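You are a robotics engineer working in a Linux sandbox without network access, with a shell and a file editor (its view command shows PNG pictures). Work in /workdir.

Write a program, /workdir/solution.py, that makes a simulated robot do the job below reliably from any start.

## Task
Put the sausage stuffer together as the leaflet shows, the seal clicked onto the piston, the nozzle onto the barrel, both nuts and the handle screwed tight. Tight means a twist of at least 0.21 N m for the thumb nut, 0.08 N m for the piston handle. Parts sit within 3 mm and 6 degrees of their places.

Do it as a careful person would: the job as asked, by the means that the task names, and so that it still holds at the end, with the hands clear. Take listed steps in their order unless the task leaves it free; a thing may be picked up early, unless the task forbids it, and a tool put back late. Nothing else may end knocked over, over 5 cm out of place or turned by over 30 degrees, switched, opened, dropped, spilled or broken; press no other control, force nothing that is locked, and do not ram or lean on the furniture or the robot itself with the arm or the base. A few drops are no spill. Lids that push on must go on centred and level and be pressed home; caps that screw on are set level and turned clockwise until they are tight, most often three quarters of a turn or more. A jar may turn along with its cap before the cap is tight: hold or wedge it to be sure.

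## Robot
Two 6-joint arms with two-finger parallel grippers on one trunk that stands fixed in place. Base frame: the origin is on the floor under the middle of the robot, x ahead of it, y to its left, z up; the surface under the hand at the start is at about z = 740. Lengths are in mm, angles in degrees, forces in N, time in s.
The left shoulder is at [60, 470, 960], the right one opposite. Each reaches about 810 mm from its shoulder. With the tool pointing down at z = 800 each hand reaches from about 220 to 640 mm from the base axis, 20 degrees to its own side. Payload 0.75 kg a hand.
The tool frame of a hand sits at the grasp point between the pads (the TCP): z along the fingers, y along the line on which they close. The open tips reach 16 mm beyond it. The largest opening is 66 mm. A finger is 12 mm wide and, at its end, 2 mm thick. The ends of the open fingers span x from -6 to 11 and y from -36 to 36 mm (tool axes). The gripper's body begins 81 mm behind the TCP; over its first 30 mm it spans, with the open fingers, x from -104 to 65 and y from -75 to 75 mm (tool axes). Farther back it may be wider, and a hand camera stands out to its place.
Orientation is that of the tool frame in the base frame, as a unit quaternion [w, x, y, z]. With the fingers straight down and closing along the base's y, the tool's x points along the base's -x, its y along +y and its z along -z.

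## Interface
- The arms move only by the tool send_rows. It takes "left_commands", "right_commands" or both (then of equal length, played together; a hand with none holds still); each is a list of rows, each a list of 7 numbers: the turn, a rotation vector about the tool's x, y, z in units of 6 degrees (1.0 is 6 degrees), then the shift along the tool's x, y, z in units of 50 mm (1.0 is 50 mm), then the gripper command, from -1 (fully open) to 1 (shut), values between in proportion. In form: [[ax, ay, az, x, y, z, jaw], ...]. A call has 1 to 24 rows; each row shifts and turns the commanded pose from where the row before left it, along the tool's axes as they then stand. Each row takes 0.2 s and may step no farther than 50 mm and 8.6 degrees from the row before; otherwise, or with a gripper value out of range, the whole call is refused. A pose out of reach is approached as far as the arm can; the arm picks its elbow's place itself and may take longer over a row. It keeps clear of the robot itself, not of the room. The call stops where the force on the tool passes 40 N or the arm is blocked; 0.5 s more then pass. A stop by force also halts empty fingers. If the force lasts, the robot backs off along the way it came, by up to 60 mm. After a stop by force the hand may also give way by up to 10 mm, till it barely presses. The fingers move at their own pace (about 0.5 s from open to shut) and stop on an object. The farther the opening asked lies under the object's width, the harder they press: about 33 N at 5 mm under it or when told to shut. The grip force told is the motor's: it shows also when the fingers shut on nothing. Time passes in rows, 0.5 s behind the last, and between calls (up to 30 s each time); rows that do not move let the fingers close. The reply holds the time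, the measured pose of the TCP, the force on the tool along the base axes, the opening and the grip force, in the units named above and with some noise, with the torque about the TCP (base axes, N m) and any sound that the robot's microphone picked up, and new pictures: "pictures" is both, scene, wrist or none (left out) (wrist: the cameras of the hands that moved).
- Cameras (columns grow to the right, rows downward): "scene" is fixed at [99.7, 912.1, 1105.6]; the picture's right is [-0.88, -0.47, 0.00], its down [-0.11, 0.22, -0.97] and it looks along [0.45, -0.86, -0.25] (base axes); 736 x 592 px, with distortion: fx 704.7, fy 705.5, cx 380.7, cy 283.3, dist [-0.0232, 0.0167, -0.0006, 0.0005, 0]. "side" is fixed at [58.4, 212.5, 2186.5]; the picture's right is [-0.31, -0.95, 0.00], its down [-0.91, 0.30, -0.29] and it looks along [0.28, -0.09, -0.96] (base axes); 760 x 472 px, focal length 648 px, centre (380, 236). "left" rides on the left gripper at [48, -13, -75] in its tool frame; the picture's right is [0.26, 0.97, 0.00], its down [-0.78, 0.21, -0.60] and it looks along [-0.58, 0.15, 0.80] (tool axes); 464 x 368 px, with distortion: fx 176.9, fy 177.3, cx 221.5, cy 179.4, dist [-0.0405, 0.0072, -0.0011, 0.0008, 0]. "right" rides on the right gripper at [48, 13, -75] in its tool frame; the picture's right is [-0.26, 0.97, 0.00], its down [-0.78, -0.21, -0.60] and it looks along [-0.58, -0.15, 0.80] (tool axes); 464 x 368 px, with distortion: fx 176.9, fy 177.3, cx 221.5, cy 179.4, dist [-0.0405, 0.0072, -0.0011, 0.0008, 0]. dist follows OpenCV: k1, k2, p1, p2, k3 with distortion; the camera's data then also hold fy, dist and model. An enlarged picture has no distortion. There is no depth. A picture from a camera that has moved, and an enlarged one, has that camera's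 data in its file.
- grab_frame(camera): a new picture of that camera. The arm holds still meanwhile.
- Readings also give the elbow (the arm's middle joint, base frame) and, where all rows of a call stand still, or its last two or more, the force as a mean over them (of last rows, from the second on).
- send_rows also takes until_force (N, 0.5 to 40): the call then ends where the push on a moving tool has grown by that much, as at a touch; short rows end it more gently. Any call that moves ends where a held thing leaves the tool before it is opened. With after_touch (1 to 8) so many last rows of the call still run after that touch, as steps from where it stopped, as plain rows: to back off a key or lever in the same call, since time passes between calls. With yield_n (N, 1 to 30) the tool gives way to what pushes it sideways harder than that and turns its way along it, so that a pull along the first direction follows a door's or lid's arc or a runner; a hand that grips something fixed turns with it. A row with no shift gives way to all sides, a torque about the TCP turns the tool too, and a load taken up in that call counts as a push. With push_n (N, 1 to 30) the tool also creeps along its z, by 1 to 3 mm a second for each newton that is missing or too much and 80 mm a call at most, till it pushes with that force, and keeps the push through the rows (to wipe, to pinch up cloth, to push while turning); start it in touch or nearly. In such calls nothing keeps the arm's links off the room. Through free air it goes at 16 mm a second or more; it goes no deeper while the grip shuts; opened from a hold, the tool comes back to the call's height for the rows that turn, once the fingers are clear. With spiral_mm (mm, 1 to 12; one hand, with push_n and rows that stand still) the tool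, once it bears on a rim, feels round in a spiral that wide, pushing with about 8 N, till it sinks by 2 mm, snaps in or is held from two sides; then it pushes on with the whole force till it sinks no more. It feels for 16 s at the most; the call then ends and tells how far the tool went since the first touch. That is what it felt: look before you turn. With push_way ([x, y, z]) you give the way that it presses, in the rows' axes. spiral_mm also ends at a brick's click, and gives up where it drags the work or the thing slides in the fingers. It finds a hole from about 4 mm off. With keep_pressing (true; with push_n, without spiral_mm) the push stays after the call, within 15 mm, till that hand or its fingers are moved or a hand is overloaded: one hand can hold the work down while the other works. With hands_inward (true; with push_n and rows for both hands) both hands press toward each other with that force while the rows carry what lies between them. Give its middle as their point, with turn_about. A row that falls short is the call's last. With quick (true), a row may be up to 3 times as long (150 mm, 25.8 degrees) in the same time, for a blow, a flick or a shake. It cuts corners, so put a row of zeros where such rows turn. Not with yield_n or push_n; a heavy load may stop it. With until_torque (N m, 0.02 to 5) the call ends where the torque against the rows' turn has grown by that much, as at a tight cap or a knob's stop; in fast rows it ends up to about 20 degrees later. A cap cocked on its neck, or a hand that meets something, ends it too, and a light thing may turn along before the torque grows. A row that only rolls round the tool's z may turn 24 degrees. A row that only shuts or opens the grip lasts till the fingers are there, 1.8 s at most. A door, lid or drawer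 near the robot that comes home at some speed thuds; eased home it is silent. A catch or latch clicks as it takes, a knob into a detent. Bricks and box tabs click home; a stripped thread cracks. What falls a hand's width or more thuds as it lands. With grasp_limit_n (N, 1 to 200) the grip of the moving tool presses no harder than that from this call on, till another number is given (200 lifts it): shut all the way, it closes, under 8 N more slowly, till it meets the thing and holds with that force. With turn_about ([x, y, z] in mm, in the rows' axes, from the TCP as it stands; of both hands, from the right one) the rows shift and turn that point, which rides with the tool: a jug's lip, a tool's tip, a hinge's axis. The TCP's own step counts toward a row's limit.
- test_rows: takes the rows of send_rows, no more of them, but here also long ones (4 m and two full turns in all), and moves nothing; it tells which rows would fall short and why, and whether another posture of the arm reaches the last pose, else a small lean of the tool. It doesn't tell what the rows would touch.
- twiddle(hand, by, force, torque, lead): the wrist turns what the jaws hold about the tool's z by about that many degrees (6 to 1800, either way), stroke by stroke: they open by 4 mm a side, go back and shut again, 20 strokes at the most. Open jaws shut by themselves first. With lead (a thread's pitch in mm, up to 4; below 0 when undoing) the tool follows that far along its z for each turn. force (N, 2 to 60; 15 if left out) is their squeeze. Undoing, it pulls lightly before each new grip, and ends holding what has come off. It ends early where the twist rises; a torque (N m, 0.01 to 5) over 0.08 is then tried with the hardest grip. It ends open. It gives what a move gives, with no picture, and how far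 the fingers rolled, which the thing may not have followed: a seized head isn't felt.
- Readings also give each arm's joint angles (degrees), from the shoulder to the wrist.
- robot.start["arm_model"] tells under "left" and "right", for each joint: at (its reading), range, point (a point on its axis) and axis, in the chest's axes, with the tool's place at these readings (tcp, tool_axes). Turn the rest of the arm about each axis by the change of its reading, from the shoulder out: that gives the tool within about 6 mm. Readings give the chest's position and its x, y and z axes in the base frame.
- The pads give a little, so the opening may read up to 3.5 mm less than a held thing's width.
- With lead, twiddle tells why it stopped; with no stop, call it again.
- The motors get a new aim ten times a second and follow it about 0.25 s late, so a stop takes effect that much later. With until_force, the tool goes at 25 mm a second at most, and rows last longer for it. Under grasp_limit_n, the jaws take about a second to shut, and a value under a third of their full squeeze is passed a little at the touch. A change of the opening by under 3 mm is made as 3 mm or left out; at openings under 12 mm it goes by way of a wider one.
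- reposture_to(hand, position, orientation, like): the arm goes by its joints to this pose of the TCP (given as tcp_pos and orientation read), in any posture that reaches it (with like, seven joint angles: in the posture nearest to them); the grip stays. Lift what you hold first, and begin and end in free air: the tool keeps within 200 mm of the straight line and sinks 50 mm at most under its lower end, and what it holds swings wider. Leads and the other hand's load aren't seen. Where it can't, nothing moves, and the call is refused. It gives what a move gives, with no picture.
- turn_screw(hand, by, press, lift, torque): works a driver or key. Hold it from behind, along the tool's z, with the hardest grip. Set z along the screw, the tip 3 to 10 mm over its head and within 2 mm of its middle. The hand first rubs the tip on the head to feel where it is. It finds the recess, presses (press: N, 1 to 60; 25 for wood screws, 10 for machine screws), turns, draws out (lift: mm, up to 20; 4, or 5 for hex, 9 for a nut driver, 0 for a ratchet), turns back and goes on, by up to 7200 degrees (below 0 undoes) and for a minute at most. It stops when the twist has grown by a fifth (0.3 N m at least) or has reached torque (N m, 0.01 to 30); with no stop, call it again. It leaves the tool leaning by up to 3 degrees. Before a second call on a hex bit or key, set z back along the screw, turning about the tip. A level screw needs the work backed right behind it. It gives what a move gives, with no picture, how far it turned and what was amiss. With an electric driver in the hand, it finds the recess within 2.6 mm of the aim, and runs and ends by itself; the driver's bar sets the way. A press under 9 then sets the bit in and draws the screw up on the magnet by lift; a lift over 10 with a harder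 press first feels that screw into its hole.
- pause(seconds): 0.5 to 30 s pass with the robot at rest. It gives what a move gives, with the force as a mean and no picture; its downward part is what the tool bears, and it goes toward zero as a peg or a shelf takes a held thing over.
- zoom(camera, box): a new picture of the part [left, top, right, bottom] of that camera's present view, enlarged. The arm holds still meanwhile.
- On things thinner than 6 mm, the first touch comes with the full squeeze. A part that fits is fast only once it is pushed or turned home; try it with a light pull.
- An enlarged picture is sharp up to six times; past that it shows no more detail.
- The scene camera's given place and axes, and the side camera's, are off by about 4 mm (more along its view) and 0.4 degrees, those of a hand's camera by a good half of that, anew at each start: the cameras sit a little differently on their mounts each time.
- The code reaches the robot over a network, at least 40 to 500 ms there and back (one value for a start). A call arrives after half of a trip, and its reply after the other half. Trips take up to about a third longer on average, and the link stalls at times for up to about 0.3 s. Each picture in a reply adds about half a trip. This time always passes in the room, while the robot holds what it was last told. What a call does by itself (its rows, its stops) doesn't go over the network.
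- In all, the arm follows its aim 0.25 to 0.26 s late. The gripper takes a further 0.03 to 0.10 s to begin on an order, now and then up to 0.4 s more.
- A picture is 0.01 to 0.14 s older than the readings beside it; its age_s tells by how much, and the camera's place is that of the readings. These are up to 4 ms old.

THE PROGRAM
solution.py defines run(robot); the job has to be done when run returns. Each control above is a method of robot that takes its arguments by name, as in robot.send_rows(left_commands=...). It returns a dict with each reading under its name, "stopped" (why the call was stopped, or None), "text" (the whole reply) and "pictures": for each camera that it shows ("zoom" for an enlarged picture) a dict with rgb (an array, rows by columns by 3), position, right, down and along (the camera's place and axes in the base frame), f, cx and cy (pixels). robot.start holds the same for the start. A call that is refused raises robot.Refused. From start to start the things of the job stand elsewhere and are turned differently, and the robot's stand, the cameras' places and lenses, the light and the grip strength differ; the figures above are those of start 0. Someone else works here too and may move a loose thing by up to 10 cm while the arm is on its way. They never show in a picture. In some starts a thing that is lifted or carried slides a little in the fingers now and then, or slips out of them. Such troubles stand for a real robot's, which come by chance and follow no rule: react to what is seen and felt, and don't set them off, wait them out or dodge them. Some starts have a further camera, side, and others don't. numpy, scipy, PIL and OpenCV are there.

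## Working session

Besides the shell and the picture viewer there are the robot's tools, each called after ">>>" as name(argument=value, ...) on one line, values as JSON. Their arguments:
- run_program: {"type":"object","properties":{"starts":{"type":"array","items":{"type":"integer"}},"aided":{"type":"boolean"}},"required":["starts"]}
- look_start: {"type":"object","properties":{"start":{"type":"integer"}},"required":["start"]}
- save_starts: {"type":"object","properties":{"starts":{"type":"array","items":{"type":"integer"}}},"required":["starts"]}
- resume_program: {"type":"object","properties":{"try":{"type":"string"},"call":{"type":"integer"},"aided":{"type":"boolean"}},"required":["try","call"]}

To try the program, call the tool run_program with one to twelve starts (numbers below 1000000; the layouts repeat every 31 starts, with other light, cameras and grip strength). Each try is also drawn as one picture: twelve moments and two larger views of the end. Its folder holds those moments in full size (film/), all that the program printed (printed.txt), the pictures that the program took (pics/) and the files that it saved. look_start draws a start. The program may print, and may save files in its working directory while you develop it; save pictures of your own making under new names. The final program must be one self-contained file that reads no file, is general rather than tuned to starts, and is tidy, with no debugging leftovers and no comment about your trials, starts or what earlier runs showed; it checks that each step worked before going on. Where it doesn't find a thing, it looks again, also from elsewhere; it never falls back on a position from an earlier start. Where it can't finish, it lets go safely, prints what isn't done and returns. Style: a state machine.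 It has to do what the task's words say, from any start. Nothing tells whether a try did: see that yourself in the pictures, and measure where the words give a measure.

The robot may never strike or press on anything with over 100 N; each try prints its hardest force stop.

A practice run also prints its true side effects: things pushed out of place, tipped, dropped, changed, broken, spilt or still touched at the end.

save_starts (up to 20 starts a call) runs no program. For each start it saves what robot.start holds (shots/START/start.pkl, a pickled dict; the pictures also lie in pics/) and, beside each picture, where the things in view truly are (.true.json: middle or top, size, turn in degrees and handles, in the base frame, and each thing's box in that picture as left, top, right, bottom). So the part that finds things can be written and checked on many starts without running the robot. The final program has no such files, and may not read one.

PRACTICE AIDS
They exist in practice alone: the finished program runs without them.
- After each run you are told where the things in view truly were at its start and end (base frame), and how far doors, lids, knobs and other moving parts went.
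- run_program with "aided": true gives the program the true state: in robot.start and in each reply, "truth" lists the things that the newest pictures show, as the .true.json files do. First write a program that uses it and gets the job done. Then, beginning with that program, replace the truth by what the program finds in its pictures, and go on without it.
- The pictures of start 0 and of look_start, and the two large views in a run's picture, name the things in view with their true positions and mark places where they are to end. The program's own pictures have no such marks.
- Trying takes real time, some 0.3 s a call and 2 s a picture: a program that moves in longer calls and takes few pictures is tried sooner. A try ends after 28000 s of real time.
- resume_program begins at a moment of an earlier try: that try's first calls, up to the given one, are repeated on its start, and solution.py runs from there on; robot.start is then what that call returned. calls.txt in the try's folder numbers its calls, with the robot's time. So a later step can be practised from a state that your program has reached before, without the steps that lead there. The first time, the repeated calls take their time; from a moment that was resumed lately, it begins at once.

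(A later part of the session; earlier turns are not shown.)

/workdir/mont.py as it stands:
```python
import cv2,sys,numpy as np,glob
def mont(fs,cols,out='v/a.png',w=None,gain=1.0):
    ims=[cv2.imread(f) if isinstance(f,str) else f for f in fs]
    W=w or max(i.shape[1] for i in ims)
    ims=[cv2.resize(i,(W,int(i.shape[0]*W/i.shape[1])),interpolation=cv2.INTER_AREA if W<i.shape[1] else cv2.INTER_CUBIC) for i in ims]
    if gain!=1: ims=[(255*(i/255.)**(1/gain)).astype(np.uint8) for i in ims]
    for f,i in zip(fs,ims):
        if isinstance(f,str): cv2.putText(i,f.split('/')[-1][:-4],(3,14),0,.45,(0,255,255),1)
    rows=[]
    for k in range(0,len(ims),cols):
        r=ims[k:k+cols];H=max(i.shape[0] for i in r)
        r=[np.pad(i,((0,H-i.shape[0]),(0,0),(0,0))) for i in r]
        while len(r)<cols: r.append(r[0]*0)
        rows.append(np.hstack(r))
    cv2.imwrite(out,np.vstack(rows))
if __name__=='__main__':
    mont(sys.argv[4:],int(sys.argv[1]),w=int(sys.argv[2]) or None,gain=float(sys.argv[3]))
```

```bash
cd /workdir && head -75 runs/005_start0/printed.txt | cut -c1-190 | sed 's/(0, 0, 0) t/t/; s/None//' | grep -v "^right\|^chest"; ls runs/005_start0
```

```text
/workdir/runs/005_start0 ['Refused', 'start']
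 (0, 0, 0) t 0.8 pos [ 323.5  143.1 1009.7] err [0.  0.1 0. ] rot [ 0.1 -0.  -0. ] F [-0.5, -0.5, -0.1] q [51.2, 13.0, 0.0, 82.6, 0.0, 85.6, 51.0]  0.99
 (0, 0, 0) t 1.6 pos [ 323.4  143.1 1009.8] err [-0.1  0.1  0.1] rot [0.1 0.1 0. ] F [-1.3, 1.2, -0.9] q [51.2, 13.0, 0.0, 82.6, 0.0, 85.6, 51.0]  0.75
 (50, 100, 0) t 3.1 pos [ 373.8  239.6 1006.8] err [ 0.3 -3.4 -2.9] rot [0.  0.6 0.2] F [2.1, -2.5, 0.5] q [36.2, 7.5, 0.0, 90.8, 0.1, 83.4, 36.3]  1.58
clock: 3.1
left_tcp_pos: [373.8, 239.6, 1006.8]
left_orientation: [-0.011, -0.001, 1.0, 0.008]
left_contact_force: [2.1, -2.5, 0.5]
left_ft_torque: [0.03, 0.04, 0.0]
left_opening: 66.0
left_gripper_force: 0.1
left_joint angles: [36.2, 7.5, 0.0, 90.8, 0.1, 83.4, 36.3]
left_elbow: [139.0, 412.0, 1250.0]
left joints allow a turn about the tool's z of: [210.0, -140.0]
 (0, 0, 0) t 3.9 pos [ 373.6  239.8 1006.4] err [ 0.1 -3.2 -3.3] rot [0.1 0.7 0. ] F [2.0, -1.0, -0.1] q [36.2, 7.4, 0.0, 90.9, 0.1, 83.3, 36.1]  0.89
 (0, 0, -80) t 5.2 pos [374.2 241.1 936. ] err [ 0.7 -1.9  6.3] rot [-0.6 -0.2 -0.1] F [0.9, -0.1, 1.6] q [36.1, 10.1, 0.0, 101.3, 0.1, 69.2, 35.8]  1.41
 (0, 0, 0) t 6.0 pos [374.1 241.1 935.1] err [ 0.6 -1.9  5.4] rot [-0.6 -0.2 -0.1] F [-0.5, 0.1, 1.6] q [36.1, 10.2, 0.0, 101.3, 0.1, 69.1, 35.8]  1.9
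 (0, 0, 0) t 6.8 pos [374.1 241.1 935. ] err [ 0.6 -1.9  5.3] rot [-0.6 -0.1 -0.1] F [0.6, 0.5, 1.0] q [36.1, 10.2, 0.0, 101.3, 0.1, 69.0, 35.8]  0.82
 [1, 0, 0] t 7.5 pos [374.3 241.2 933.7] err [-0.2 -1.8  4. ] rot [-0.6 -0.1 -0.1] F [-0.4, 0.7, 0.9] q [36.0, 10.4, 0.0, 101.3, 0.1, 69.0, 35.8]  0.79
 [1, 0, 0] t 8.3 pos [374.3 241.3 933.6] err [-1.2 -1.7  3.9] rot [-0.6 -0.1 -0.1] F [-1.0, 0.7, 0.3] q [36.0, 10.4, 0.0, 101.3, 0.1, 69.1, 35.7]  0.62
 [1, 0, 0] t 9.1 pos [374.3 241.6 931.9] err [-2.2 -1.4  2.2] rot [-0.3  0.1 -0.1] F [-0.9, 0.3, 0.3] q [36.0, 10.7, 0.0, 101.3, 0.1, 69.1, 35.7]  0.59
 [1, 0, 0] t 9.8 pos [374.9 241.9 931.1] err [-2.6 -1.1  1.4] rot [-0.3  0.2 -0.1] F [-2.6, 2.1, -0.3] q [35.9, 10.8, 0.0, 101.3, 0.1, 69.1, 35.6]  0.7
 [2, 0, 0] t 10.6 pos [376.1 242.1 931.5] err [-3.4 -0.9  1.8] rot [-0.3  0.2 -0.1] F [-2.2, 0.0, -1.0] q [35.8, 10.9, 0.0, 101.0, 0.1, 69.2, 35.5]  0.79
 [2, 0, 0] t 11.4 pos [377.8 241.1 930.9] err [-3.7 -1.9  1.2] rot [-0.3  0.2 -0.1] F [-2.3, 0.1, 0.2] q [35.7, 11.3, 0.0, 100.6, 0.1, 69.2, 35.4]  1.46
 [-1, 0, 0] t 12.2 pos [378.3 241.1 931. ] err [-2.2 -1.9  1.3] rot [-0.3  0.2 -0.1] F [-0.2, 0.8, 0.2] q [35.7, 11.4, 0.0, 100.5, 0.1, 69.3, 35.4]  0.64
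 [-1, 0, 0] t 12.9 pos [378.4 241.4 931.1] err [-1.1 -1.6  1.4] rot [-0.3  0.2 -0.1] F [-0.4, 0.4, 0.3] q [35.7, 11.4, 0.0, 100.5, 0.1, 69.3, 35.4]  0.7
 [-1, 0, 0] t 13.7 pos [378.5 241.3 931. ] err [ 0.  -1.7  1.3] rot [-0.3  0.2 -0.1] F [0.1, 0.1, 0.7] q [35.6, 11.4, 0.0, 100.5, 0.1, 69.2, 35.4]  0.61
 [-1, 0, 0] t 14.5 pos [378.5 241.3 931. ] err [ 1.  -1.7  1.3] rot [-0.5  0.1 -0.1] F [1.2, 0.4, 0.7] q [35.6, 11.4, 0.0, 100.5, 0.1, 69.2, 35.4]  0.7
 [-2, 0, 0] t 15.2 pos [377.5 242.  929.1] err [ 2.  -1.  -0.6] rot [-0.2  0.3 -0.1] F [1.6, -1.5, -0.3] q [35.6, 11.4, 0.0, 100.9, 0.1, 69.0, 35.4]  0.65
 [-2, 0, 0] t 16.0 pos [375.7 242.5 927.8] err [ 2.2 -0.5 -1.9] rot [-0.1  0.5  0. ] F [1.7, -1.2, 0.5] q [35.8, 11.3, 0.0, 101.2, 0.1, 68.9, 35.5]  0.71
 [-2, 0, 0] t 16.8 pos [373.9 242.8 926.1] err [ 2.4 -0.2 -3.6] rot [0.  0.7 0. ] F [2.9, -1.6, -0.7] q [35.9, 11.3, 0.0, 101.7, 0.1, 68.8, 35.7]  1.73
 [-2, 0, 0] t 17.5 pos [372.  243.1 926.6] err [ 2.5  0.1 -3.1] rot [0.  0.7 0. ] F [2.8, -1.3, -0.5] q [36.0, 10.9, 0.0, 102.0, 0.1, 68.8, 35.8]  0.8
 [0, 1, 0] t 18.3 pos [370.9 243.8 925.8] err [ 1.4 -0.2 -3.9] rot [0.1 0.7 0. ] F [2.8, -1.3, 0.3] q [36.0, 10.8, 0.0, 102.3, 0.1, 68.6, 35.8]  0.77
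 [0, 1, 0] t 19.1 pos [370.2 244.1 925.5] err [ 0.7 -0.9 -4.2] rot [0.1 0.7 0. ] F [1.5, -0.9, -0.5] q [36.0, 10.7, 0.0, 102.6, 0.1, 68.4, 35.8]  0.84
 [0, 1, 0] t 19.9 pos [370.1 244.1 925.8] err [ 0.6 -1.9 -3.9] rot [0.  0.7 0. ] F [3.0, -2.0, -1.2] q [36.0, 10.7, 0.0, 102.6, 0.1, 68.4, 35.8]  0.79
 [0, 1, 0] t 20.6 pos [369.8 244.2 926.2] err [ 0.3 -2.8 -3.5] rot [0.  0.6 0. ] F [2.4, -2.2, 0.3] q [36.0, 10.5, 0.0, 102.7, 0.1, 68.4, 35.8]  0.98
 [0, 2, 0] t 21.4 pos [369.5 246.  925.5] err [ 0.  -3.  -4.2] rot [ 0.1  0.7 -0.1] F [1.9, -2.0, -0.8] q [35.9, 10.4, 0.0, 102.9, 0.1, 68.4, 35.6]  0.78
 [0, 2, 0] t 22.2 pos [368.9 248.1 926.5] err [-0.6 -2.9 -3.2] rot [-0.   0.7 -0.1] F [1.4, -1.3, -0.1] q [35.7, 10.0, 0.0, 103.3, 0.1, 68.3, 35.4]  1.54
 [0, -1, 0] t 23.0 pos [369.2 248.5 926.4] err [-0.3 -1.5 -3.3] rot [-0.   0.7 -0.1] F [2.2, -1.3, 0.2] q [35.6, 10.0, 0.0, 103.4, 0.1, 68.3, 35.3]  0.97
 [0, -1, 0] t 23.7 pos [369.1 248.5 926.4] err [-0.4 -0.5 -3.3] rot [-0.   0.7 -0.1] F [0.3, -0.9, -0.3] q [35.6, 10.0, 0.0, 103.4, 0.1, 68.3, 35.3]  1.15
 [0, -1, 0] t 24.5 pos [369.1 248.6 926.5] err [-0.4  0.6 -3.2] rot [-0.   0.7 -0.1] F [0.7, -0.9, -0.8] q [35.6, 10.0, 0.0, 103.4, 0.1, 68.3, 35.3]  1.11
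 [0, -1, 0] t 25.3 pos [369.2 248.5 926.6] err [-0.3  1.5 -3.1] rot [-0.   0.7 -0.1] F [0.6, -0.2, -0.1] q [35.6, 10.0, 0.0, 103.4, 0.1, 68.3, 35.3]  0.82
 [0, -2, 0] t 26.0 pos [367.8 246.5 926.8] err [-1.7  1.5 -2.9] rot [-0.   0.6 -0.1] F [-1.1, -0.1, -0.4] q [35.9, 10.0, 0.0, 103.3, 0.1, 68.3, 35.7]  1.01
 [0, -2, 0] t 26.8 pos [368.  245.4 927.5] err [-1.5  2.4 -2.2] rot [-0.1  0.5  0. ] F [-1.3, 1.4, -0.1] q [36.1, 10.0, 0.0, 103.1, 0.1, 68.4, 35.9]  1.01
 [0, -2, 0] t 27.6 pos [368.3 242.9 929.4] err [-1.2  1.9 -0.3] rot [-0.2  0.3  0. ] F [-1.2, 1.5, -0.5] q [36.3, 10.0, 0.0, 102.8, 0.1, 68.5, 36.1]  2.25
 [0, -2, 0] t 28.4 pos [368.9 241.3 930.9] err [-0.6  2.3  1.2] rot [-0.3  0.2  0. ] F [-2.1, 1.0, -0.1] q [36.5, 10.0, 0.0, 102.4, 0.1, 68.7, 36.3]  0.72
 [0, 0, 1] t 29.1 pos [369.  240.8 930.9] err [-0.5  1.8  0.2] rot [-0.3  0.2  0. ] F [-1.7, 2.1, 0.1] q [36.5, 10.1, 0.0, 102.3, 0.1, 68.8, 36.4]  0.77
 [0, 0, 1] t 29.9 pos [368.7 241.  931.1] err [-0.8  2.  -0.6] rot [-0.2  0.5  0. ] F [-1.4, 1.9, -0.3] q [36.5, 10.1, 0.0, 102.2, 0.1, 68.9, 36.4]  0.82
 [0, 0, 1] t 30.7 pos [368.8 240.9 931.2] err [-0.7  1.9 -1.5] rot [-0.2  0.3  0. ] F [-1.7, 1.5, 0.5] q [36.5, 10.1, 0.0, 102.2, 0.1, 68.9, 36.4]  1.25
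 [0, 0, 1] t 31.4 pos [368.3 241.  931.4] err [-1.2  2.  -2.3] rot [-0.1  0.5  0. ] F [-1.6, 1.4, -0.4] q [36.5, 10.1, 0.0, 102.1, 0.1, 69.2, 36.4]  0.94
 [0, 0, 2] t 32.2 pos [369.1 240.8 933.6] err [-0.4  1.8 -2.1] rot [-0.1  0.5  0. ] F [-0.9, 0.5, -0.3] q [36.6, 10.1, 0.0, 101.7, 0.1, 69.6, 36.4]  0.98
 [0, 0, 2] t 33.0 pos [368.3 241.3 933.8] err [-1.2  2.3 -3.9] rot [0.1 0.7 0. ] F [-0.3, -0.3, -1.6] q [36.6, 10.1, 0.0, 101.7, 0.1, 70.0, 36.4]  2.0
 [0, 0, -1] t 33.8 pos [368.3 241.2 934. ] err [-1.2  2.2 -2.7] rot [0.1 0.7 0. ] F [-0.3, 0.5, 0.0] q [36.6, 10.1, 0.0, 101.6, 0.1, 70.0, 36.4]  0.98
 [0, 0, -1] t 34.5 pos [368.5 241.  934.1] err [-1.   2.  -1.6] rot [0.  0.7 0. ] F [-1.4, 1.2, -0.3] q [36.6, 10.1, 0.0, 101.6, 0.1, 69.9, 36.4]  0.97
 [0, 0, -1] t 35.3 pos [368.6 240.9 934.2] err [-0.9  1.9 -0.5] rot [0.  0.7 0. ] F [-0.6, 0.0, 0.4] q [36.6, 10.1, 0.0, 101.6, 0.1, 69.9, 36.4]  0.87
 [0, 0, -1] t 36.1 pos [369.5 239.7 934.2] err [0.  0.7 0.5] rot [-0.2  0.3  0. ] F [0.3, 0.9, -0.3] q [36.6, 10.1, 0.0, 101.6, 0.1, 69.6, 36.4]  0.75
 [0, 0, -2] t 36.9 pos [370.6 239.2 934.2] err [1.1 0.2 2.5] rot [-0.3  0.   0. ] F [0.9, 0.5, 1.2] q [36.6, 10.1, 0.0, 101.6, 0.1, 69.2, 36.4]  1.02
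 [0, 0, -2] t 37.6 pos [371.3 238.4 933.7] err [ 1.8 -0.6  4. ] rot [-0.6 -0.2  0. ] F [0.1, -0.7, 0.1] q [36.6, 10.1, 0.0, 101.6, 0.1, 68.9, 36.4]  1.02
 [0, 0, -2] t 38.4 pos [371.3 238.6 932.1] err [ 1.8 -0.4  4.4] rot [-0.6 -0.2  0. ] F [0.2, -0.2, 1.0] q [36.6, 10.2, 0.0, 101.9, 0.1, 68.5, 36.4]  1.71
 [0, 0, -2] t 39.2 pos [371.2 238.7 930.4] err [ 1.7 -0.3  4.7] rot [-0.6 -0.2  0. ] F [0.4, 0.3, 0.9] q [36.6, 10.3, 0.0, 102.1, 0.1, 68.2, 36.4]  0.88
 (0, 0, 80) t 40.5 pos [368.5 240.3 997.6] err [-1.   1.3 -8.1] rot [0.2 1.1 0.1] F [-0.3, 0.6, -1.2] q [36.6, 7.3, 0.0, 92.9, 0.1, 82.1, 36.5]  1.48
 (0, 0, 0) t 41.3 pos [368.5 240.5 998.8] err [-1.   1.5 -6.9] rot [0.3 1.3 0.1] F [0.8, 0.7, -0.6] q [36.6, 7.3, 0.0, 92.7, 0.1, 82.4, 36.5]  0.78
 (0, 0, 0) (0, 0, 80) t 42.9 pos [ 369.3  240.2 1000.3] err [-0.2  1.2 -5.4] rot [0.1 0.7 0.7] F [0.3, -0.2, -0.9] q [36.6, 7.0, 0.0, 92.6, 0.0, 82.2, -42.9]  1.54
 (0, 0, 0) (0, 20, 0) t 44.2 pos [ 367.9  239.9 1006.7] err [-1.6  0.9  1. ] rot [-0.6  0.3  0.1] F [-2.6, 1.4, -0.5] q [42.7, 16.5, 0.0, 80.6, -11.7, 99.8, -37.8]  2.23
 (0, 0, 0) (0, -20, 0) t 45.6 pos [ 370.5  236.8 1001.5] err [ 1.  -2.2 -4.2] rot [0.4 0.6 0.3] F [2.3, -1.7, 0.4] q [37.1, 7.6, 0.0, 91.6, -0.3, 82.6, -42.8]  1.28
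calls.txt
film
film.png
pics
printed.txt
solution.py
```

```bash
mkdir -p /workdir/src && cd /workdir && cat > src/kin.py <<'E'
import numpy as np
import cv2
from scipy.spatial.transform import Rotation

# ---------------------------------------------------------------- geometry

UP = np.array([0.0, 0.0, 1.0])


def unit(v):
    v = np.asarray(v, float)
    return v / np.linalg.norm(v, axis=-1, keepdims=True)


def wrap(deg):
    return (deg + 180.0) % 360.0 - 180.0


def heading(deg):
    return np.array([np.cos(np.radians(deg)), np.sin(np.radians(deg)), 0.0])


def bearing(v):
    return float(np.degrees(np.arctan2(v[1], v[0])))


def turn(rotvec):
    """Rotation matrix of a rotation vector in degrees."""
    return cv2.Rodrigues(np.radians(np.asarray(rotvec, float)))[0]


def rotvec(R):
    return Rotation.from_matrix(R[:3, :3]).as_rotvec(degrees=True)


def frame(p=(0, 0, 0), R=None):
    T = np.eye(4)
    T[:3, 3] = p
    if R is not None:
        T[:3, :3] = R[:3, :3]
    return T


def shift(x=0.0, y=0.0, z=0.0):
    return frame((x, y, z))


def rx(deg):
    return frame(R=turn((deg, 0, 0)))


def ry(deg):
    return frame(R=turn((0, deg, 0)))


def rz(deg):
    return frame(R=turn((0, 0, deg)))


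def inv(T):
    return frame(-T[:3, :3].T @ T[:3, 3], T[:3, :3].T)


def apply(T, points):
    return np.asarray(points, float) @ T[:3, :3].T + T[:3, 3]


def blend(A, B, s):
    R = A[:3, :3] @ turn(s * rotvec(A[:3, :3].T @ B[:3, :3]))
    return frame((1 - s) * A[:3, 3] + s * B[:3, 3], R)


def gap(A, B):
    """Distance (mm) and angle (degrees) between two frames."""
    return (float(np.linalg.norm(A[:3, 3] - B[:3, 3])),
            float(np.linalg.norm(rotvec(A[:3, :3].T @ B[:3, :3]))))


def yaw_of(T):
    return bearing(T[:3, 0])


def tilt_of(T):
    return float(np.degrees(np.arccos(np.clip(T[2, 2], -1, 1))))


# -------------------------------------------------------------- kinematics

SIDE = {"left": 1.0, "right": -1.0}
UPPER_ARM = np.array([59.55, 0.0, 300.0])
FOREARM = 300.0
WRIST_TO_TCP = 199.7
JOINT_LOW = np.array([-175.0, -104.0, 2.0, -175.0, -105.0, -175.0])
JOINT_HIGH = np.array([175.0, 70.0, 178.0, 175.0, 126.0, 175.0])


def shoulder(hand):
    return np.array([60.0, 470.0 * SIDE[hand], 960.0])


def chain(hand, q):
    """Tool frame, and a point and the axis of every joint, at the angles q."""
    s = -SIDE[hand]
    waist = frame(shoulder(hand)) @ rz(s * q[0])
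    elbow = waist @ ry(q[1]) @ frame(UPPER_ARM) @ ry(q[2] - 90)
    wrist = elbow @ shift(FOREARM) @ rx(s * q[3]) @ ry(q[4])
    tool = wrist @ rx(s * q[5]) @ shift(WRIST_TO_TCP) @ ry(90)
    points = [waist[:3, 3]] * 2 + [elbow[:3, 3]] + [wrist[:3, 3]] * 3
    axes = [s * UP, waist[:3, 1], waist[:3, 1], s * elbow[:3, 0], wrist[:3, 1], s * wrist[:3, 0]]
    return tool, np.array(points), np.array(axes)


def forward(hand, q):
    return chain(hand, q)[0]


def jacobian(hand, q, point=None):
    """Shift (mm) of a point on the tool, and its turn (degrees), per degree of each joint."""
    tool, points, axes = chain(hand, q)
    point = tool[:3, 3] if point is None else point
    return np.vstack([np.radians(np.cross(axes, point - points)).T, axes.T])


def inverse(hand, T, near=None):
    """Elbow-up joint angles for a tool frame (nearest to `near`), or None if out of reach."""
    s = -SIDE[hand]
    w = T[:3, 3] - WRIST_TO_TCP * T[:3, 2] - shoulder(hand)
    a, d = np.linalg.norm(UPPER_ARM), np.linalg.norm(w)
    if not 60 < d < a + FOREARM - 0.5:
        return None
    crank = np.degrees(np.arctan2(UPPER_ARM[0], UPPER_ARM[2]))
    lift = np.degrees(np.arccos((a * a + d * d - FOREARM ** 2) / (2 * a * d)))
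    bend = np.degrees(np.arccos((d * d - a * a - FOREARM ** 2) / (2 * a * FOREARM)))
    q1 = np.degrees(np.arctan2(np.hypot(w[0], w[1]), w[2])) - lift - crank
    q2 = bend + crank
    M = (rz(bearing(w)) @ ry(q1 + q2 - 90))[:3, :3].T @ (T @ ry(-90))[:3, :3]
    pitch = np.degrees(np.arccos(np.clip(M[0, 0], -1, 1)))
    roll = np.degrees(np.arctan2(M[1, 0], -M[2, 0]))
    spin = np.degrees(np.arctan2(M[0, 1], M[0, 2]))
    q = np.array([s * bearing(w), q1, q2, s * roll, pitch, s * spin])
    flipped = np.array([*q[:3], wrap(q[3] + 180), -pitch, wrap(q[5] + 180)])
    if near is None:
        return q
    return min((q, flipped), key=lambda c: abs(c[3] - near[3]) + abs(c[4] - near[4]))


def tool_frame(p, camera_side, lean=0.0):
    """Tool at p, fingers down, its x (the camera's side) towards the bearing `camera_side`.
    With `lean` the gripper's body leans over to the camera's side (below 0: away from it)."""
    return frame(p) @ rz(camera_side) @ ry(lean) @ rx(180)
E
cat > solution.py <<'E'
import sys; sys.path.insert(0,'/workdir/src')
from kin import *
import pickle,time
def pose(r,h):
    q=r[h+'_orientation']; return frame(r[h+'_tcp_pos'],Rotation.from_quat([q[1],q[2],q[3],q[0]]).as_matrix())
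def joints(r,h): return np.delete(r[h+'_joint angles'],2)
def run(robot):
    h='left'
    C=pose(robot.start,h); log=[]
    def send(Ts,**k):
        nonlocal C
        rows=[]
        for T in Ts:
            D=inv(C)@T; rows.append(list(rotvec(D)/6)+list(D[:3,3]/50)+[-1]); C=T
        r=robot.send_rows(**{h+'_commands':rows},**k)
        log.append((C,r)); return r
    rng=np.random.default_rng(0)
    d=np.array([.3,.5,.5,.4,.4,.5])
    seqs={'none':[], 'fast':[3,-2.7,2.4,-2.1,1.8,-1.5,1.2,-.9,.6,-.3,0],'fastbig':[4,-3.6,3.2,-2.8,2.4,-2,1.6,-1.2,.8,-.4,0],
      'slow':[1.8,1.8,-1.5,-1.5,1.25,1.25,-1.05,-1.05,.9,.9,-.75,-.75,.5,.5,0]}
    for name,seq in seqs.items():
      for i in range(5):
        T=tool_frame([350+rng.uniform(-50,50),200+rng.uniform(-70,70),1000+rng.uniform(-30,30)],180+rng.uniform(-20,20),rng.uniform(-10,10))
        q=inverse(h,T)
        n=int(max(gap(C,T)[0]/40,gap(C,T)[1]/7))+1
        t=time.time()
        r=send([blend(C,T,(k+1)/n) for k in range(n)]+[forward(h,q+a*d) for a in seq])
        P=pose(r,h)
        print(name,np.round(P[:3,3]-T[:3,3],1),np.round(inverse(h,P)-q,2),np.round(inverse(h,P)-joints(r,h),2),round(time.time()-t,1))
    pickle.dump(log,open('log.pkl','wb'))
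E
```

```text
(no output)
```

>>> run_program(starts=[0])

```text
start 0: the program crashed; ended at 23 s after 11 calls; force stops 0; side effects: none; picture: runs/006_start0/film.png
truly, at the start (base frame, mm): stuffer base middle [444.0, -3.0, 826.0], turned 101.0 degrees; stuffer barrel middle [538.0, 398.0, 799.0], turned -94.0 degrees; stuffer piston middle [511.0, -388.0, 836.0], turned -87.0 degrees; guide bridge middle [409.0, -332.0, 751.0], turned -87.0 degrees; sausage nozzle middle [408.0, 272.0, 764.0], turned -94.0 degrees; piston seal middle [492.0, -255.0, 750.0], turned -122.0 degrees; thumb nut middle [444.0, 362.0, 754.0], turned -37.0 degrees; thumb nut middle [316.0, -336.0, 754.0], turned 141.0 degrees; piston handle middle [302.0, -153.0, 755.0], turned 72.0 degrees; parts tray middle [424.0, -331.0, 745.0], turned -87.0 degrees; parts tray middle [471.0, 343.0, 752.0], turned -94.0 degrees; oregano shaker middle [695.0, -251.0, 786.0], turned -90.0 degrees
truly, at the end (base frame, mm): stuffer base middle [444.0, -3.0, 826.0], turned 101.0 degrees; stuffer barrel middle [538.0, 398.0, 799.0], turned -94.0 degrees; stuffer piston middle [511.0, -388.0, 836.0], turned -87.0 degrees; guide bridge middle [409.0, -332.0, 751.0], turned -87.0 degrees; sausage nozzle middle [408.0, 272.0, 764.0], turned -94.0 degrees; piston seal middle [492.0, -255.0, 750.0], turned -122.0 degrees; thumb nut middle [444.0, 362.0, 754.0], turned -37.0 degrees; thumb nut middle [316.0, -336.0, 754.0], turned 141.0 degrees; piston handle middle [302.0, -153.0, 755.0], turned 72.0 degrees; parts tray middle [471.0, 343.0, 752.0], turned -94.0 degrees; parts tray middle [424.0, -331.0, 745.0], turned -87.0 degrees; leaflet middle [767.0, 308.0,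 873.0], turned -87.0 degrees; oregano shaker middle [695.0, -251.0, 786.0], turned -90.0 degrees
none [-1.4 -1.9 -4.5] [ 0.17  0.82 -0.35  0.33  0.41  0.51] [ 0.04 -0.01  0.05  0.03 -0.03  0.  ] 0.9
none [-2.6  0.4 -7.9] [-0.01  0.62  0.58  0.43  0.09 -0.4 ] [ 0.06  0.02 -0.02 -0.06 -0.02  0.12] 1.0
none [-3.2  2.8  1.4] [ 0.1  -0.91  1.11 -0.1  -0.2   0.45] [ 0.   -0.08  0.03 -0.12 -0.07  0.1 ] 0.9
none [-0.5 -0.2 -0.7] [-0.03  0.04  0.09  0.19 -0.05 -0.54] [-0.02 -0.01  0.04 -0.08 -0.03  0.1 ] 1.3
none [-2.5  3.3 -0.4] [-0.12 -0.76  1.09  0.28 -0.31 -0.54] [-0.   -0.07  0.08  0.06 -0.04 -0.05] 2.1
fast [ 0.6  0.3 -1. ] [-0.19  0.12  0.05  0.16 -0.12 -0.18] [-0.02  0.03 -0.02 -0.07  0.09  0.01] 3.8
fast [-1.4 -0.3 -0.8] [ 0.17  0.04  0.1  -0.01  0.11  0.26] [ 0.02 -0.    0.07 -0.02 -0.03  0.15] 3.7
fast [-0.6  0.2 -1.7] [ 0.07  0.16  0.12 -0.06  0.07  0.09] [ 0.08 -0.04  0.05 -0.06  0.01  0.14] 3.7
fast [-0.9 -0.7 -0.6] [ 0.11  0.16 -0.11  0.08  0.2   0.05] [-0.04  0.06 -0.04  0.01 -0.04 -0.01] 2.6
fast [ 0.3 -1.1 -2.7] [ 0.02  0.42 -0.11  0.12 -0.06  0.07] [ 0.02  0.01 -0.11 -0.05 -0.02  0.11] 3.1
Traceback (most recent call last):
  File "solution.py", line 27, in run
    r=send([blend(C,T,(k+1)/n) for k in range(n)]+[forward(h,q+a*d) for a in seq])
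  File "solution.py", line 15, in send
    r=robot.send_rows(**{h+'_commands':rows},**k)
Refused: row 4 steps farther than a row can; nothing moved
```

```bash
cd /workdir && cat > src/dev.py <<'E'
import pickle,time
from kin import *
def pose(r,h):
    q=r[h+'_orientation']; return frame(r[h+'_tcp_pos'],Rotation.from_quat([q[1],q[2],q[3],q[0]]).as_matrix())
def joints(r,h): return np.delete(r[h+'_joint angles'],2)
class A0:
    def __init__(s,robot,h):
        s.r=robot;s.h=h;s.cmd=pose(robot.start,h);s.last=robot.start;s.jaw=-1;s.log=[]
        s.band=np.array([.2,.6,.6,.3,.3,.5])
    @property
    def T(s): return pose(s.last,s.h)
    @property
    def q(s): return inverse(s.h,s.T,joints(s.last,s.h))
    def send(s,Ts,**k):
        for i in range(0,len(Ts),24):
            rows=[]
            for T in Ts[i:i+24]:
                D=inv(s.cmd)@T; rows.append(list(rotvec(D)/6)+list(D[:3,3]/50)+[s.jaw]); s.cmd=T
            s.last=s.r.send_rows(**{s.h+'_commands':rows},**k)
            s.log.append((s.cmd,{a:b for a,b in s.last.items() if a!='pictures'}))
            if s.last['stopped']: print('STOP',s.last['stopped']); break
        return s.last
    def line(s,T,step=40,still=0,**k):
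        d,a=gap(s.cmd,T); n=int(max(d/step,a/8))+1
        return s.send([blend(s.cmd,T,(i+1)/n) for i in range(n)]+[T]*still,**k)
    def settle(s,T,n=4,show=False):
        qs=inverse(s.h,T,s.q)
        for i in range(n):
            q=s.q; c=inverse(s.h,s.cmd,q); e=qs-q; lag=c-q
            if show: print('   ',np.round(s.T[:3,3]-T[:3,3],1),np.round(e,2),np.round(lag,2))
            if gap(s.T,T)[0]<.3 and gap(s.T,T)[1]<.3: break
            tol=np.array([.02,.03,.04,.1,.07,.2])
            new=c.copy()
            for j in range(6):
                if abs(e[j])<tol[j]: continue
                sg=np.sign(e[j])
                new[j]=qs[j]+sg*max(sg*lag[j],.7*s.band[j])
            s.send([forward(s.h,new)]*2)
        if show: print('  =',np.round(s.T[:3,3]-T[:3,3],1),np.round(qs-s.q,2))
def truth(r): 
    d={}
    for t in r.get('truth',[]): d.setdefault(t['name'],[]).append(t)
    return d
def cam_of(p): return frame(p['position'],np.array([p['right'],p['down'],p['along']]).T)
E
cat > solution.py <<'E'
import sys; sys.path.insert(0,'/workdir/src')
from dev import *
def run(robot):
    tr=truth(robot.start); shots=[]
    for h,names in [('left',['stuffer barrel','sausage nozzle','thumb nut','stuffer base']),('right',['stuffer piston','piston seal','guide bridge','thumb nut','piston handle','stuffer base'])]:
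        a=A0(robot,h); home=a.cmd
        M=inv(a.T)@cam_of(robot.start['pictures'][h])
        for n in names:
            t=max(tr[n],key=lambda t:t['centre'][1]*SIDE[h]); c=np.array(t['centre'])
            az=bearing(shoulder(h)-c)
            for k,(side,lean,back) in enumerate([(az,0,45),(az+40,35,70)]):
                top=np.array([c[0],c[1],t['foot_top_z'][1]])
                T=tool_frame(top,side,lean)@shift(z=-back)
                if n=='stuffer base': T=frame(heading(az)*40)@T
                if n=='piston seal': T=frame((0,0,40))@T
                if inverse(h,T) is None: print('far',n);continue
                up=lambda X: frame((X[0,3],X[1,3],max(X[2,3],980)),X)
                if k==0: a.line(up(a.cmd)); a.line(up(T))
                a.line(T,still=1)
                if k==0: print(n); a.settle(T,show=True)
                p=apply(inv(a.T@M),c); u=221.5+177*p[0]/p[2]; v=179.4+177*p[1]/p[2]
                u=np.clip(u,95,369);v=np.clip(v,75,293)
                for box in [[0,0,464,368],[u-93,v-74,u+93,v+74]]:
                    r=robot.zoom(camera=h,box=[int(x) for x in box]); shots.append((h,n,r))
        a.line(up(a.cmd)); a.line(frame((0,150*SIDE[h],0))@home)
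        pickle.dump(a.log,open(h+'.pkl','wb'))
    pickle.dump((robot.start,shots),open('shots.pkl','wb'))
E
```

```text
(no output)
```

>>> run_program(starts=[24], aided=true)

```text
start 24: the program crashed; ended at 121 s after 114 calls; force stops 0; side effects: none; picture: runs/007_start24/film.png
truly, at the start (base frame, mm): stuffer base middle [362.0, 10.0, 826.0], turned -52.0 degrees; stuffer barrel middle [433.0, 417.0, 799.0], turned -92.0 degrees; stuffer piston middle [427.0, -395.0, 836.0], turned -88.0 degrees; guide bridge middle [325.0, -338.0, 751.0], turned -88.0 degrees; sausage nozzle middle [307.0, 287.0, 764.0], turned -92.0 degrees; piston seal middle [423.0, -275.0, 750.0], turned -88.0 degrees; thumb nut middle [315.0, 447.0, 754.0], turned 81.0 degrees; thumb nut middle [410.0, -148.0, 750.0], turned 138.0 degrees; piston handle middle [227.0, -392.0, 759.0], turned -105.0 degrees; parts tray middle [368.0, 359.0, 752.0], turned -92.0 degrees; parts tray middle [340.0, -338.0, 745.0], turned -88.0 degrees; oregano shaker middle [595.0, -251.0, 786.0], turned -90.0 degrees
truly, at the end (base frame, mm): stuffer base middle [362.0, 10.0, 826.0], turned -52.0 degrees; stuffer barrel middle [433.0, 417.0, 799.0], turned -92.0 degrees; stuffer piston middle [427.0, -396.0, 836.0], turned -89.0 degrees; guide bridge middle [325.0, -338.0, 751.0], turned -88.0 degrees; sausage nozzle middle [307.0, 287.0, 764.0], turned -92.0 degrees; piston seal middle [423.0, -275.0, 750.0], turned -88.0 degrees; thumb nut middle [315.0, 447.0, 754.0], turned 81.0 degrees; thumb nut middle [410.0, -148.0, 750.0], turned 138.0 degrees; piston handle middle [227.0, -392.0, 759.0], turned -105.0 degrees; oregano shaker middle [595.0, -251.0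, 786.0], turned -90.0 degrees; fennel shaker middle [595.0, -327.0, 786.0], turned -90.0 degrees; checked napkin middle [661.0, -49.0, 764.0], its own corners [[566.0, -63.0, 741.0], [617.0, 34.0, 740.0], [700.0, 21.0, 741.0], [688.0, -180.0, 743.0]], 24% lying open; parts tray middle [340.0, -338.0, 745.0], turned -88.0 degrees; parts tray middle [595.0, -365.0, 745.0], turned -90.0 degrees; parmesan shaker middle [595.0, -403.0, 786.0], turned -90.0 degrees; parts tray middle [368.0, 359.0, 752.0], turned -92.0 degrees
  0.08] [ 0.28 -0.69 -0.52 -0.75 -0.07  0.08]
  = [-0.2 -0.7 -0.6] [-0.01 -0.14  0.09  0.2  -0.23  0.12]
guide bridge
    [3.1 2.7 5.9] [ 0.08  0.81  0.53 -0.7  -0.65  0.03] [ 0.08  0.81  0.53 -0.7  -0.65  0.03]
    [ 0.2  0.9 -1.5] [ 0.01 -0.31  0.04 -0.37  0.33  0.18] [ 0.15  0.49  0.57 -1.07 -0.33  0.18]
    [-1.9 -0.3  0. ] [-0.19  0.01 -0.02  0.2  -0.49  0.35] [-0.05 -0.41  0.51 -0.87 -0.28  0.35]
    [-1.7  3.2  0.1] [-0.23  0.05 -0.05 -1.16  0.05  0.24] [-0.37 -0.37  0.48 -0.95 -0.23  0.59]
  = [0.7 0.7 0.6] [-0.11  0.13 -0.03  0.13  0.23 -0.1 ]
thumb nut
    [4.  2.8 5.3] [ 0.12  0.13  0.94 -0.14 -0.42  0.29] [ 0.12  0.13  0.94 -0.14 -0.42  0.29]
    [-0.1 -0.3 -1.8] [-0.02 -0.37  0.3   0.11 -0.33  0.02] [ 0.12  0.05  1.24 -0.1  -0.75  0.37]
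    [-2.3  0.3 -3.4] [-0.04 -0.37 -0.07 -0.5  -0.01 -0.07] [ 0.1  -0.79  1.17 -0.29 -0.75  0.28]
    [ 2.   1.7 -1.8] [-0.04 -0.43  0.41  0.15  0.34 -0.03] [-0.18 -1.23 -0.01 -0.14 -0.4   0.32]
  = [-1.3  0.7  0.4] [ 0.01 -0.13  0.34 -0.5  -0.66 -0.14]
piston handle
    [4.3 6.  2.1] [-0.43 -0.09  0.79 -1.1   0.15  0.03] [-0.43 -0.09  0.79 -1.1   0.15  0.03]
    [-1.2  0.9 -1. ] [-0.41 -0.13 -0.19  0.    0.33  0.21] [-0.85 -0.55  0.6  -1.1   0.54  0.21]
    [1.2 1.  1.4] [-0.27  0.14  0.32  0.24 -0.37 -0.1 ] [-1.12 -0.41 -0.1  -0.86  0.17  0.25]
    [ 1.5  2.1 -0.6] [ 0.42 -0.37  0.2  -1.35  0.46  0.04] [-0.69  0.05  0.62 -1.14  0.25  0.39]
  = [-1.9  0.5 -0.5] [-0.52  0.12 -0.3   0.2   0.15 -0.06]
stuffer base
    [ 146.9 -152.6 -191.4] [ 23.89 -31.48  20.45  -1.41 -10.99  -5.59] [ 23.89 -31.48  20.45  -1.41 -10.99  -5.59]
Traceback (most recent call last):
  File "solution.py", line 20, in run
    if k==0: print(n); a.settle(T,show=True)
                       ~~~~~~~~^^^^^^^^^^^^^
  File "/workdir/src/dev.py", line 38, in settle
    s.send([forward(s.h,new)]*2)
    ~~~~~~^^^^^^^^^^^^^^^^^^^^^^
  File "/workdir/src/dev.py", line 19, in send
    s.last=s.r.send_rows(**{s.h+'_commands':rows},**k)
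           ~~~~~~~~~~~~~^^^^^^^^^^^^^^^^^^^^^^^^^^^^^^
Refused: row 1 steps farther than a row can; nothing moved
```

```bash
cd /workdir && grep -E "^[a-z]|  =" runs/007_start24/printed.txt | head -30; python3 -c "
import pickle,sys; sys.path.insert(0,'src')
from dev import *
" ; tail -4 runs/007_start24/calls.txt; ls runs/007_start24/pics | wc -l; python3 mont.py 4 464 1.2 $(ls runs/007_start24/pics/*zoom.png | head -16)
```

```text
stuffer barrel
  = [ 0.5 -3.3 -1.5] [ 0.06 -0.19 -0.06 -1.17  0.43  0.92]
sausage nozzle
  = [ 0.5 -1.3  1.2] [ 0.    0.06  0.25 -0.32 -0.24  0.43]
thumb nut
  = [-1.2 -0.2 -1.7] [-0.14 -0.45  0.11  0.15 -0.23 -0.26]
stuffer base
  = [-0.1  0.2 -5. ] [-0.1  -0.49 -0.13  0.24  0.09 -0.01]
stuffer piston
  = [-0.1  2.5 -1.1] [ 0.12 -0.21  0.05 -0.97  0.02 -0.03]
piston seal
  = [-0.2 -0.7 -0.6] [-0.01 -0.14  0.09  0.2  -0.23  0.12]
guide bridge
  = [0.7 0.7 0.6] [-0.11  0.13 -0.03  0.13  0.23 -0.1 ]
thumb nut
  = [-1.3  0.7  0.4] [ 0.01 -0.13  0.34 -0.5  -0.66 -0.14]
piston handle
  = [-1.9  0.5 -0.5] [-0.52  0.12 -0.3   0.2   0.15 -0.06]
stuffer base
110 115.5 s zoom
111 117.1 s send_rows
112 119.7 s send_rows
113 120.7 s send_rows
80
```

View /workdir/v/a.png

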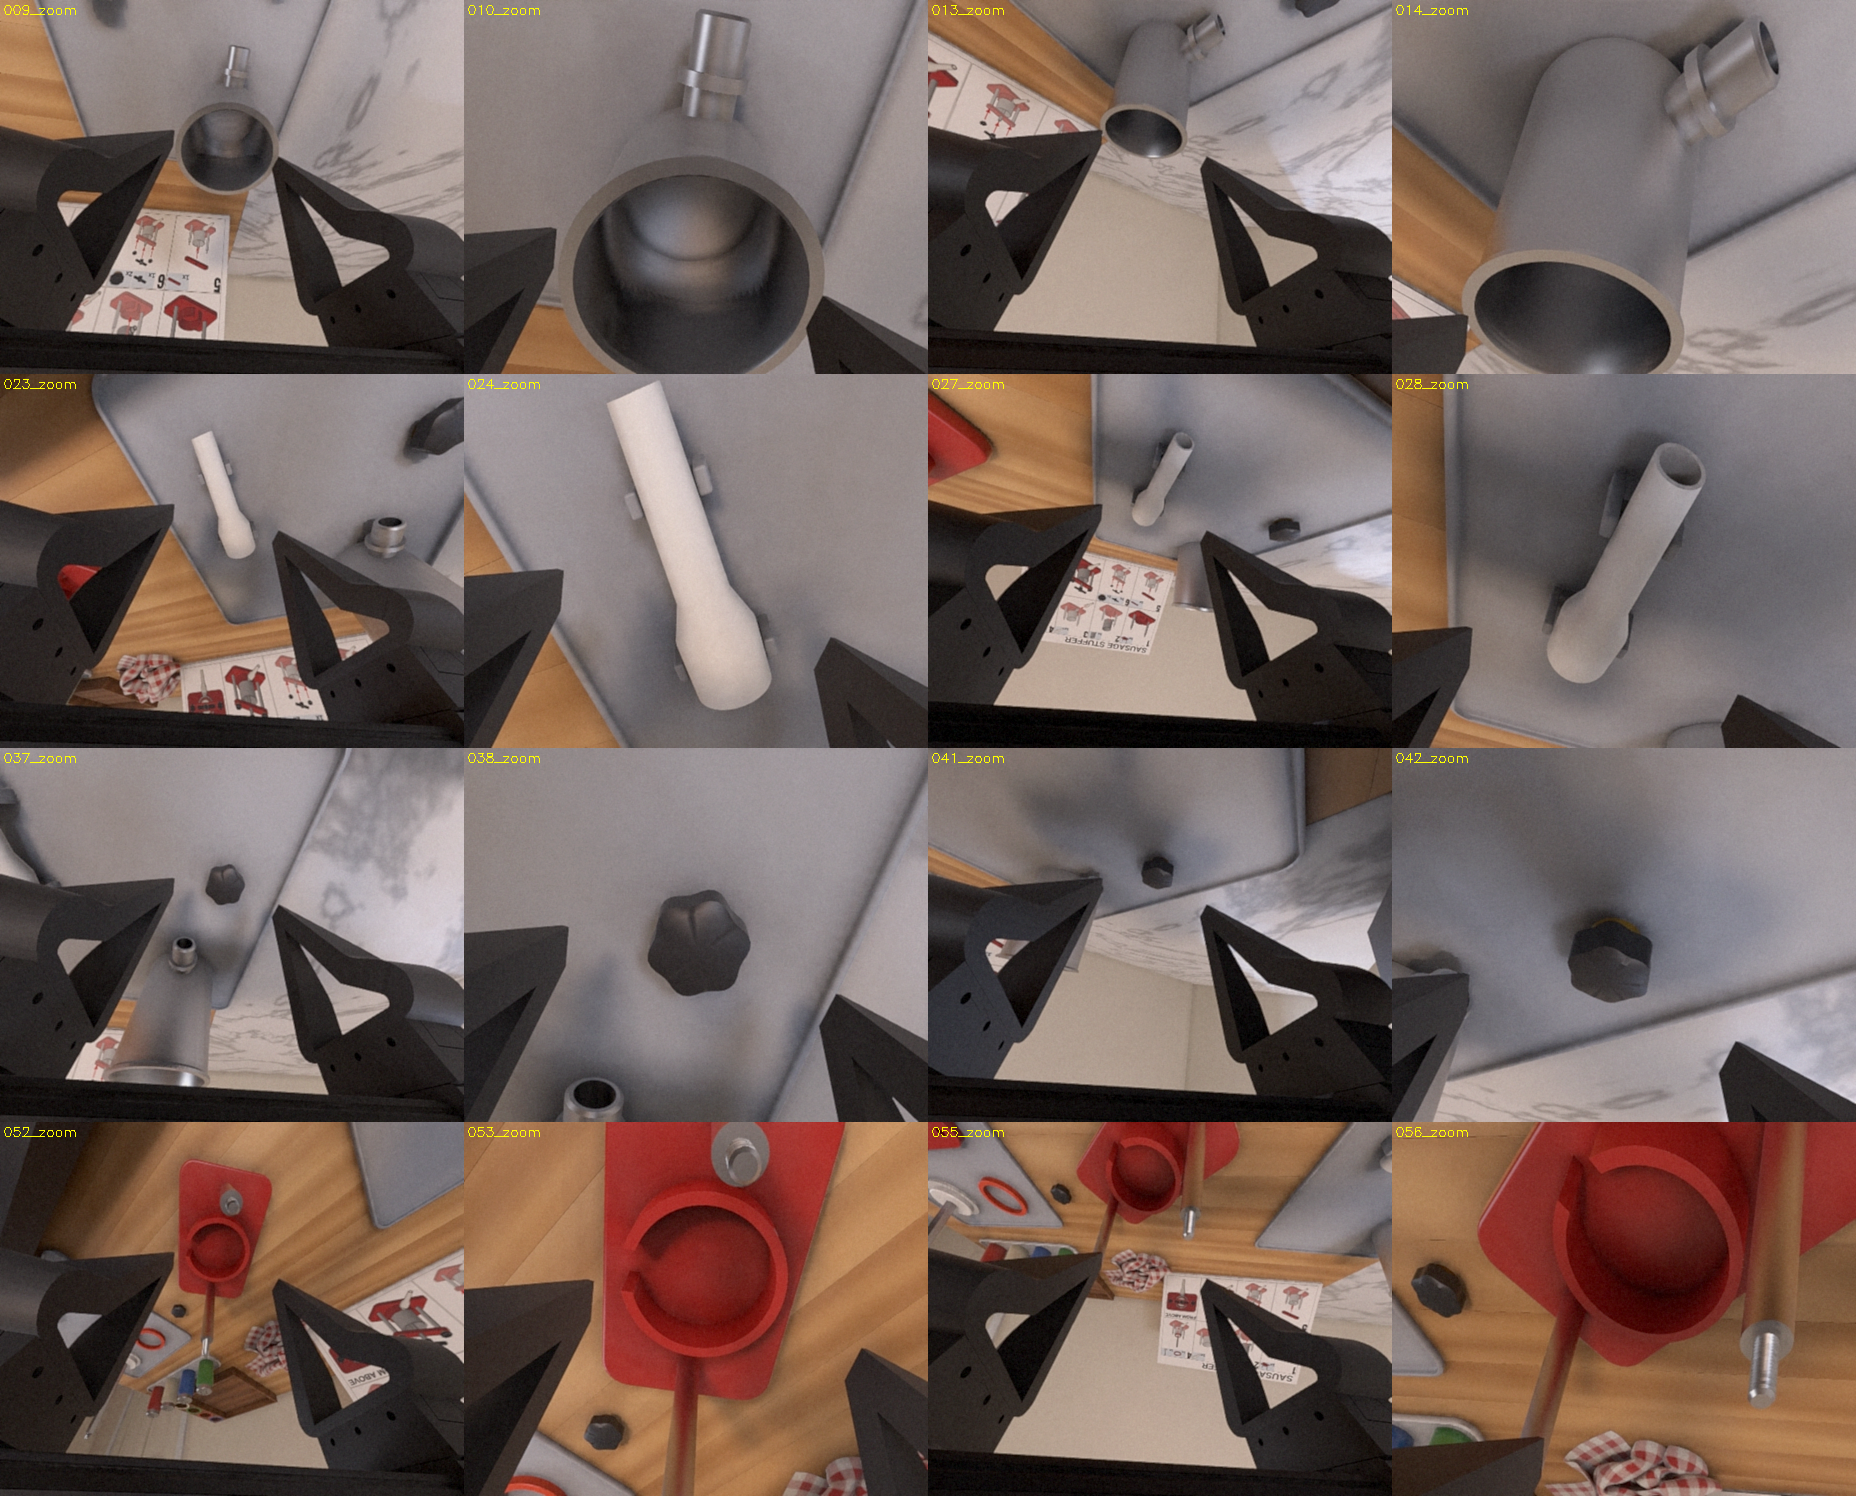

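```bash
cd /workdir && python3 mont.py 5 370 1.2 $(ls runs/007_start24/pics/*zoom.png | tail -20); cat runs/007_start24/pics/010_zoom.json;  cat runs/007_start24/pics/009_zoom.json; python3 -c "
import pickle,sys; sys.path.insert(0,'src')
from dev import *
L=pickle.load(open('runs/007_start24/left.pkl','rb'))
print()
print(set(l for c,r in L for l in r['text'].split('\n') if not l.startswith(('left_','right_','chest','clock','left joints'))))
"
```

```text
{"position": [386.1, 408.8, 972.4], "right": [-0.1109, 0.9937, -0.0201], "down": [0.7963, 0.101, 0.5965], "along": [0.5946, 0.0502, -0.8024], "f": 427.7, "cx": 216.0, "cy": 359.3, "age_s": 0.03}{"position": [386.1, 408.8, 972.4], "right": [-0.1109, 0.9936, -0.02], "down": [0.7962, 0.101, 0.5965], "along": [0.5947, 0.0502, -0.8024], "f": 166.7, "cx": 222.6, "cy": 181.2, "age_s": 0.044}
set()
```

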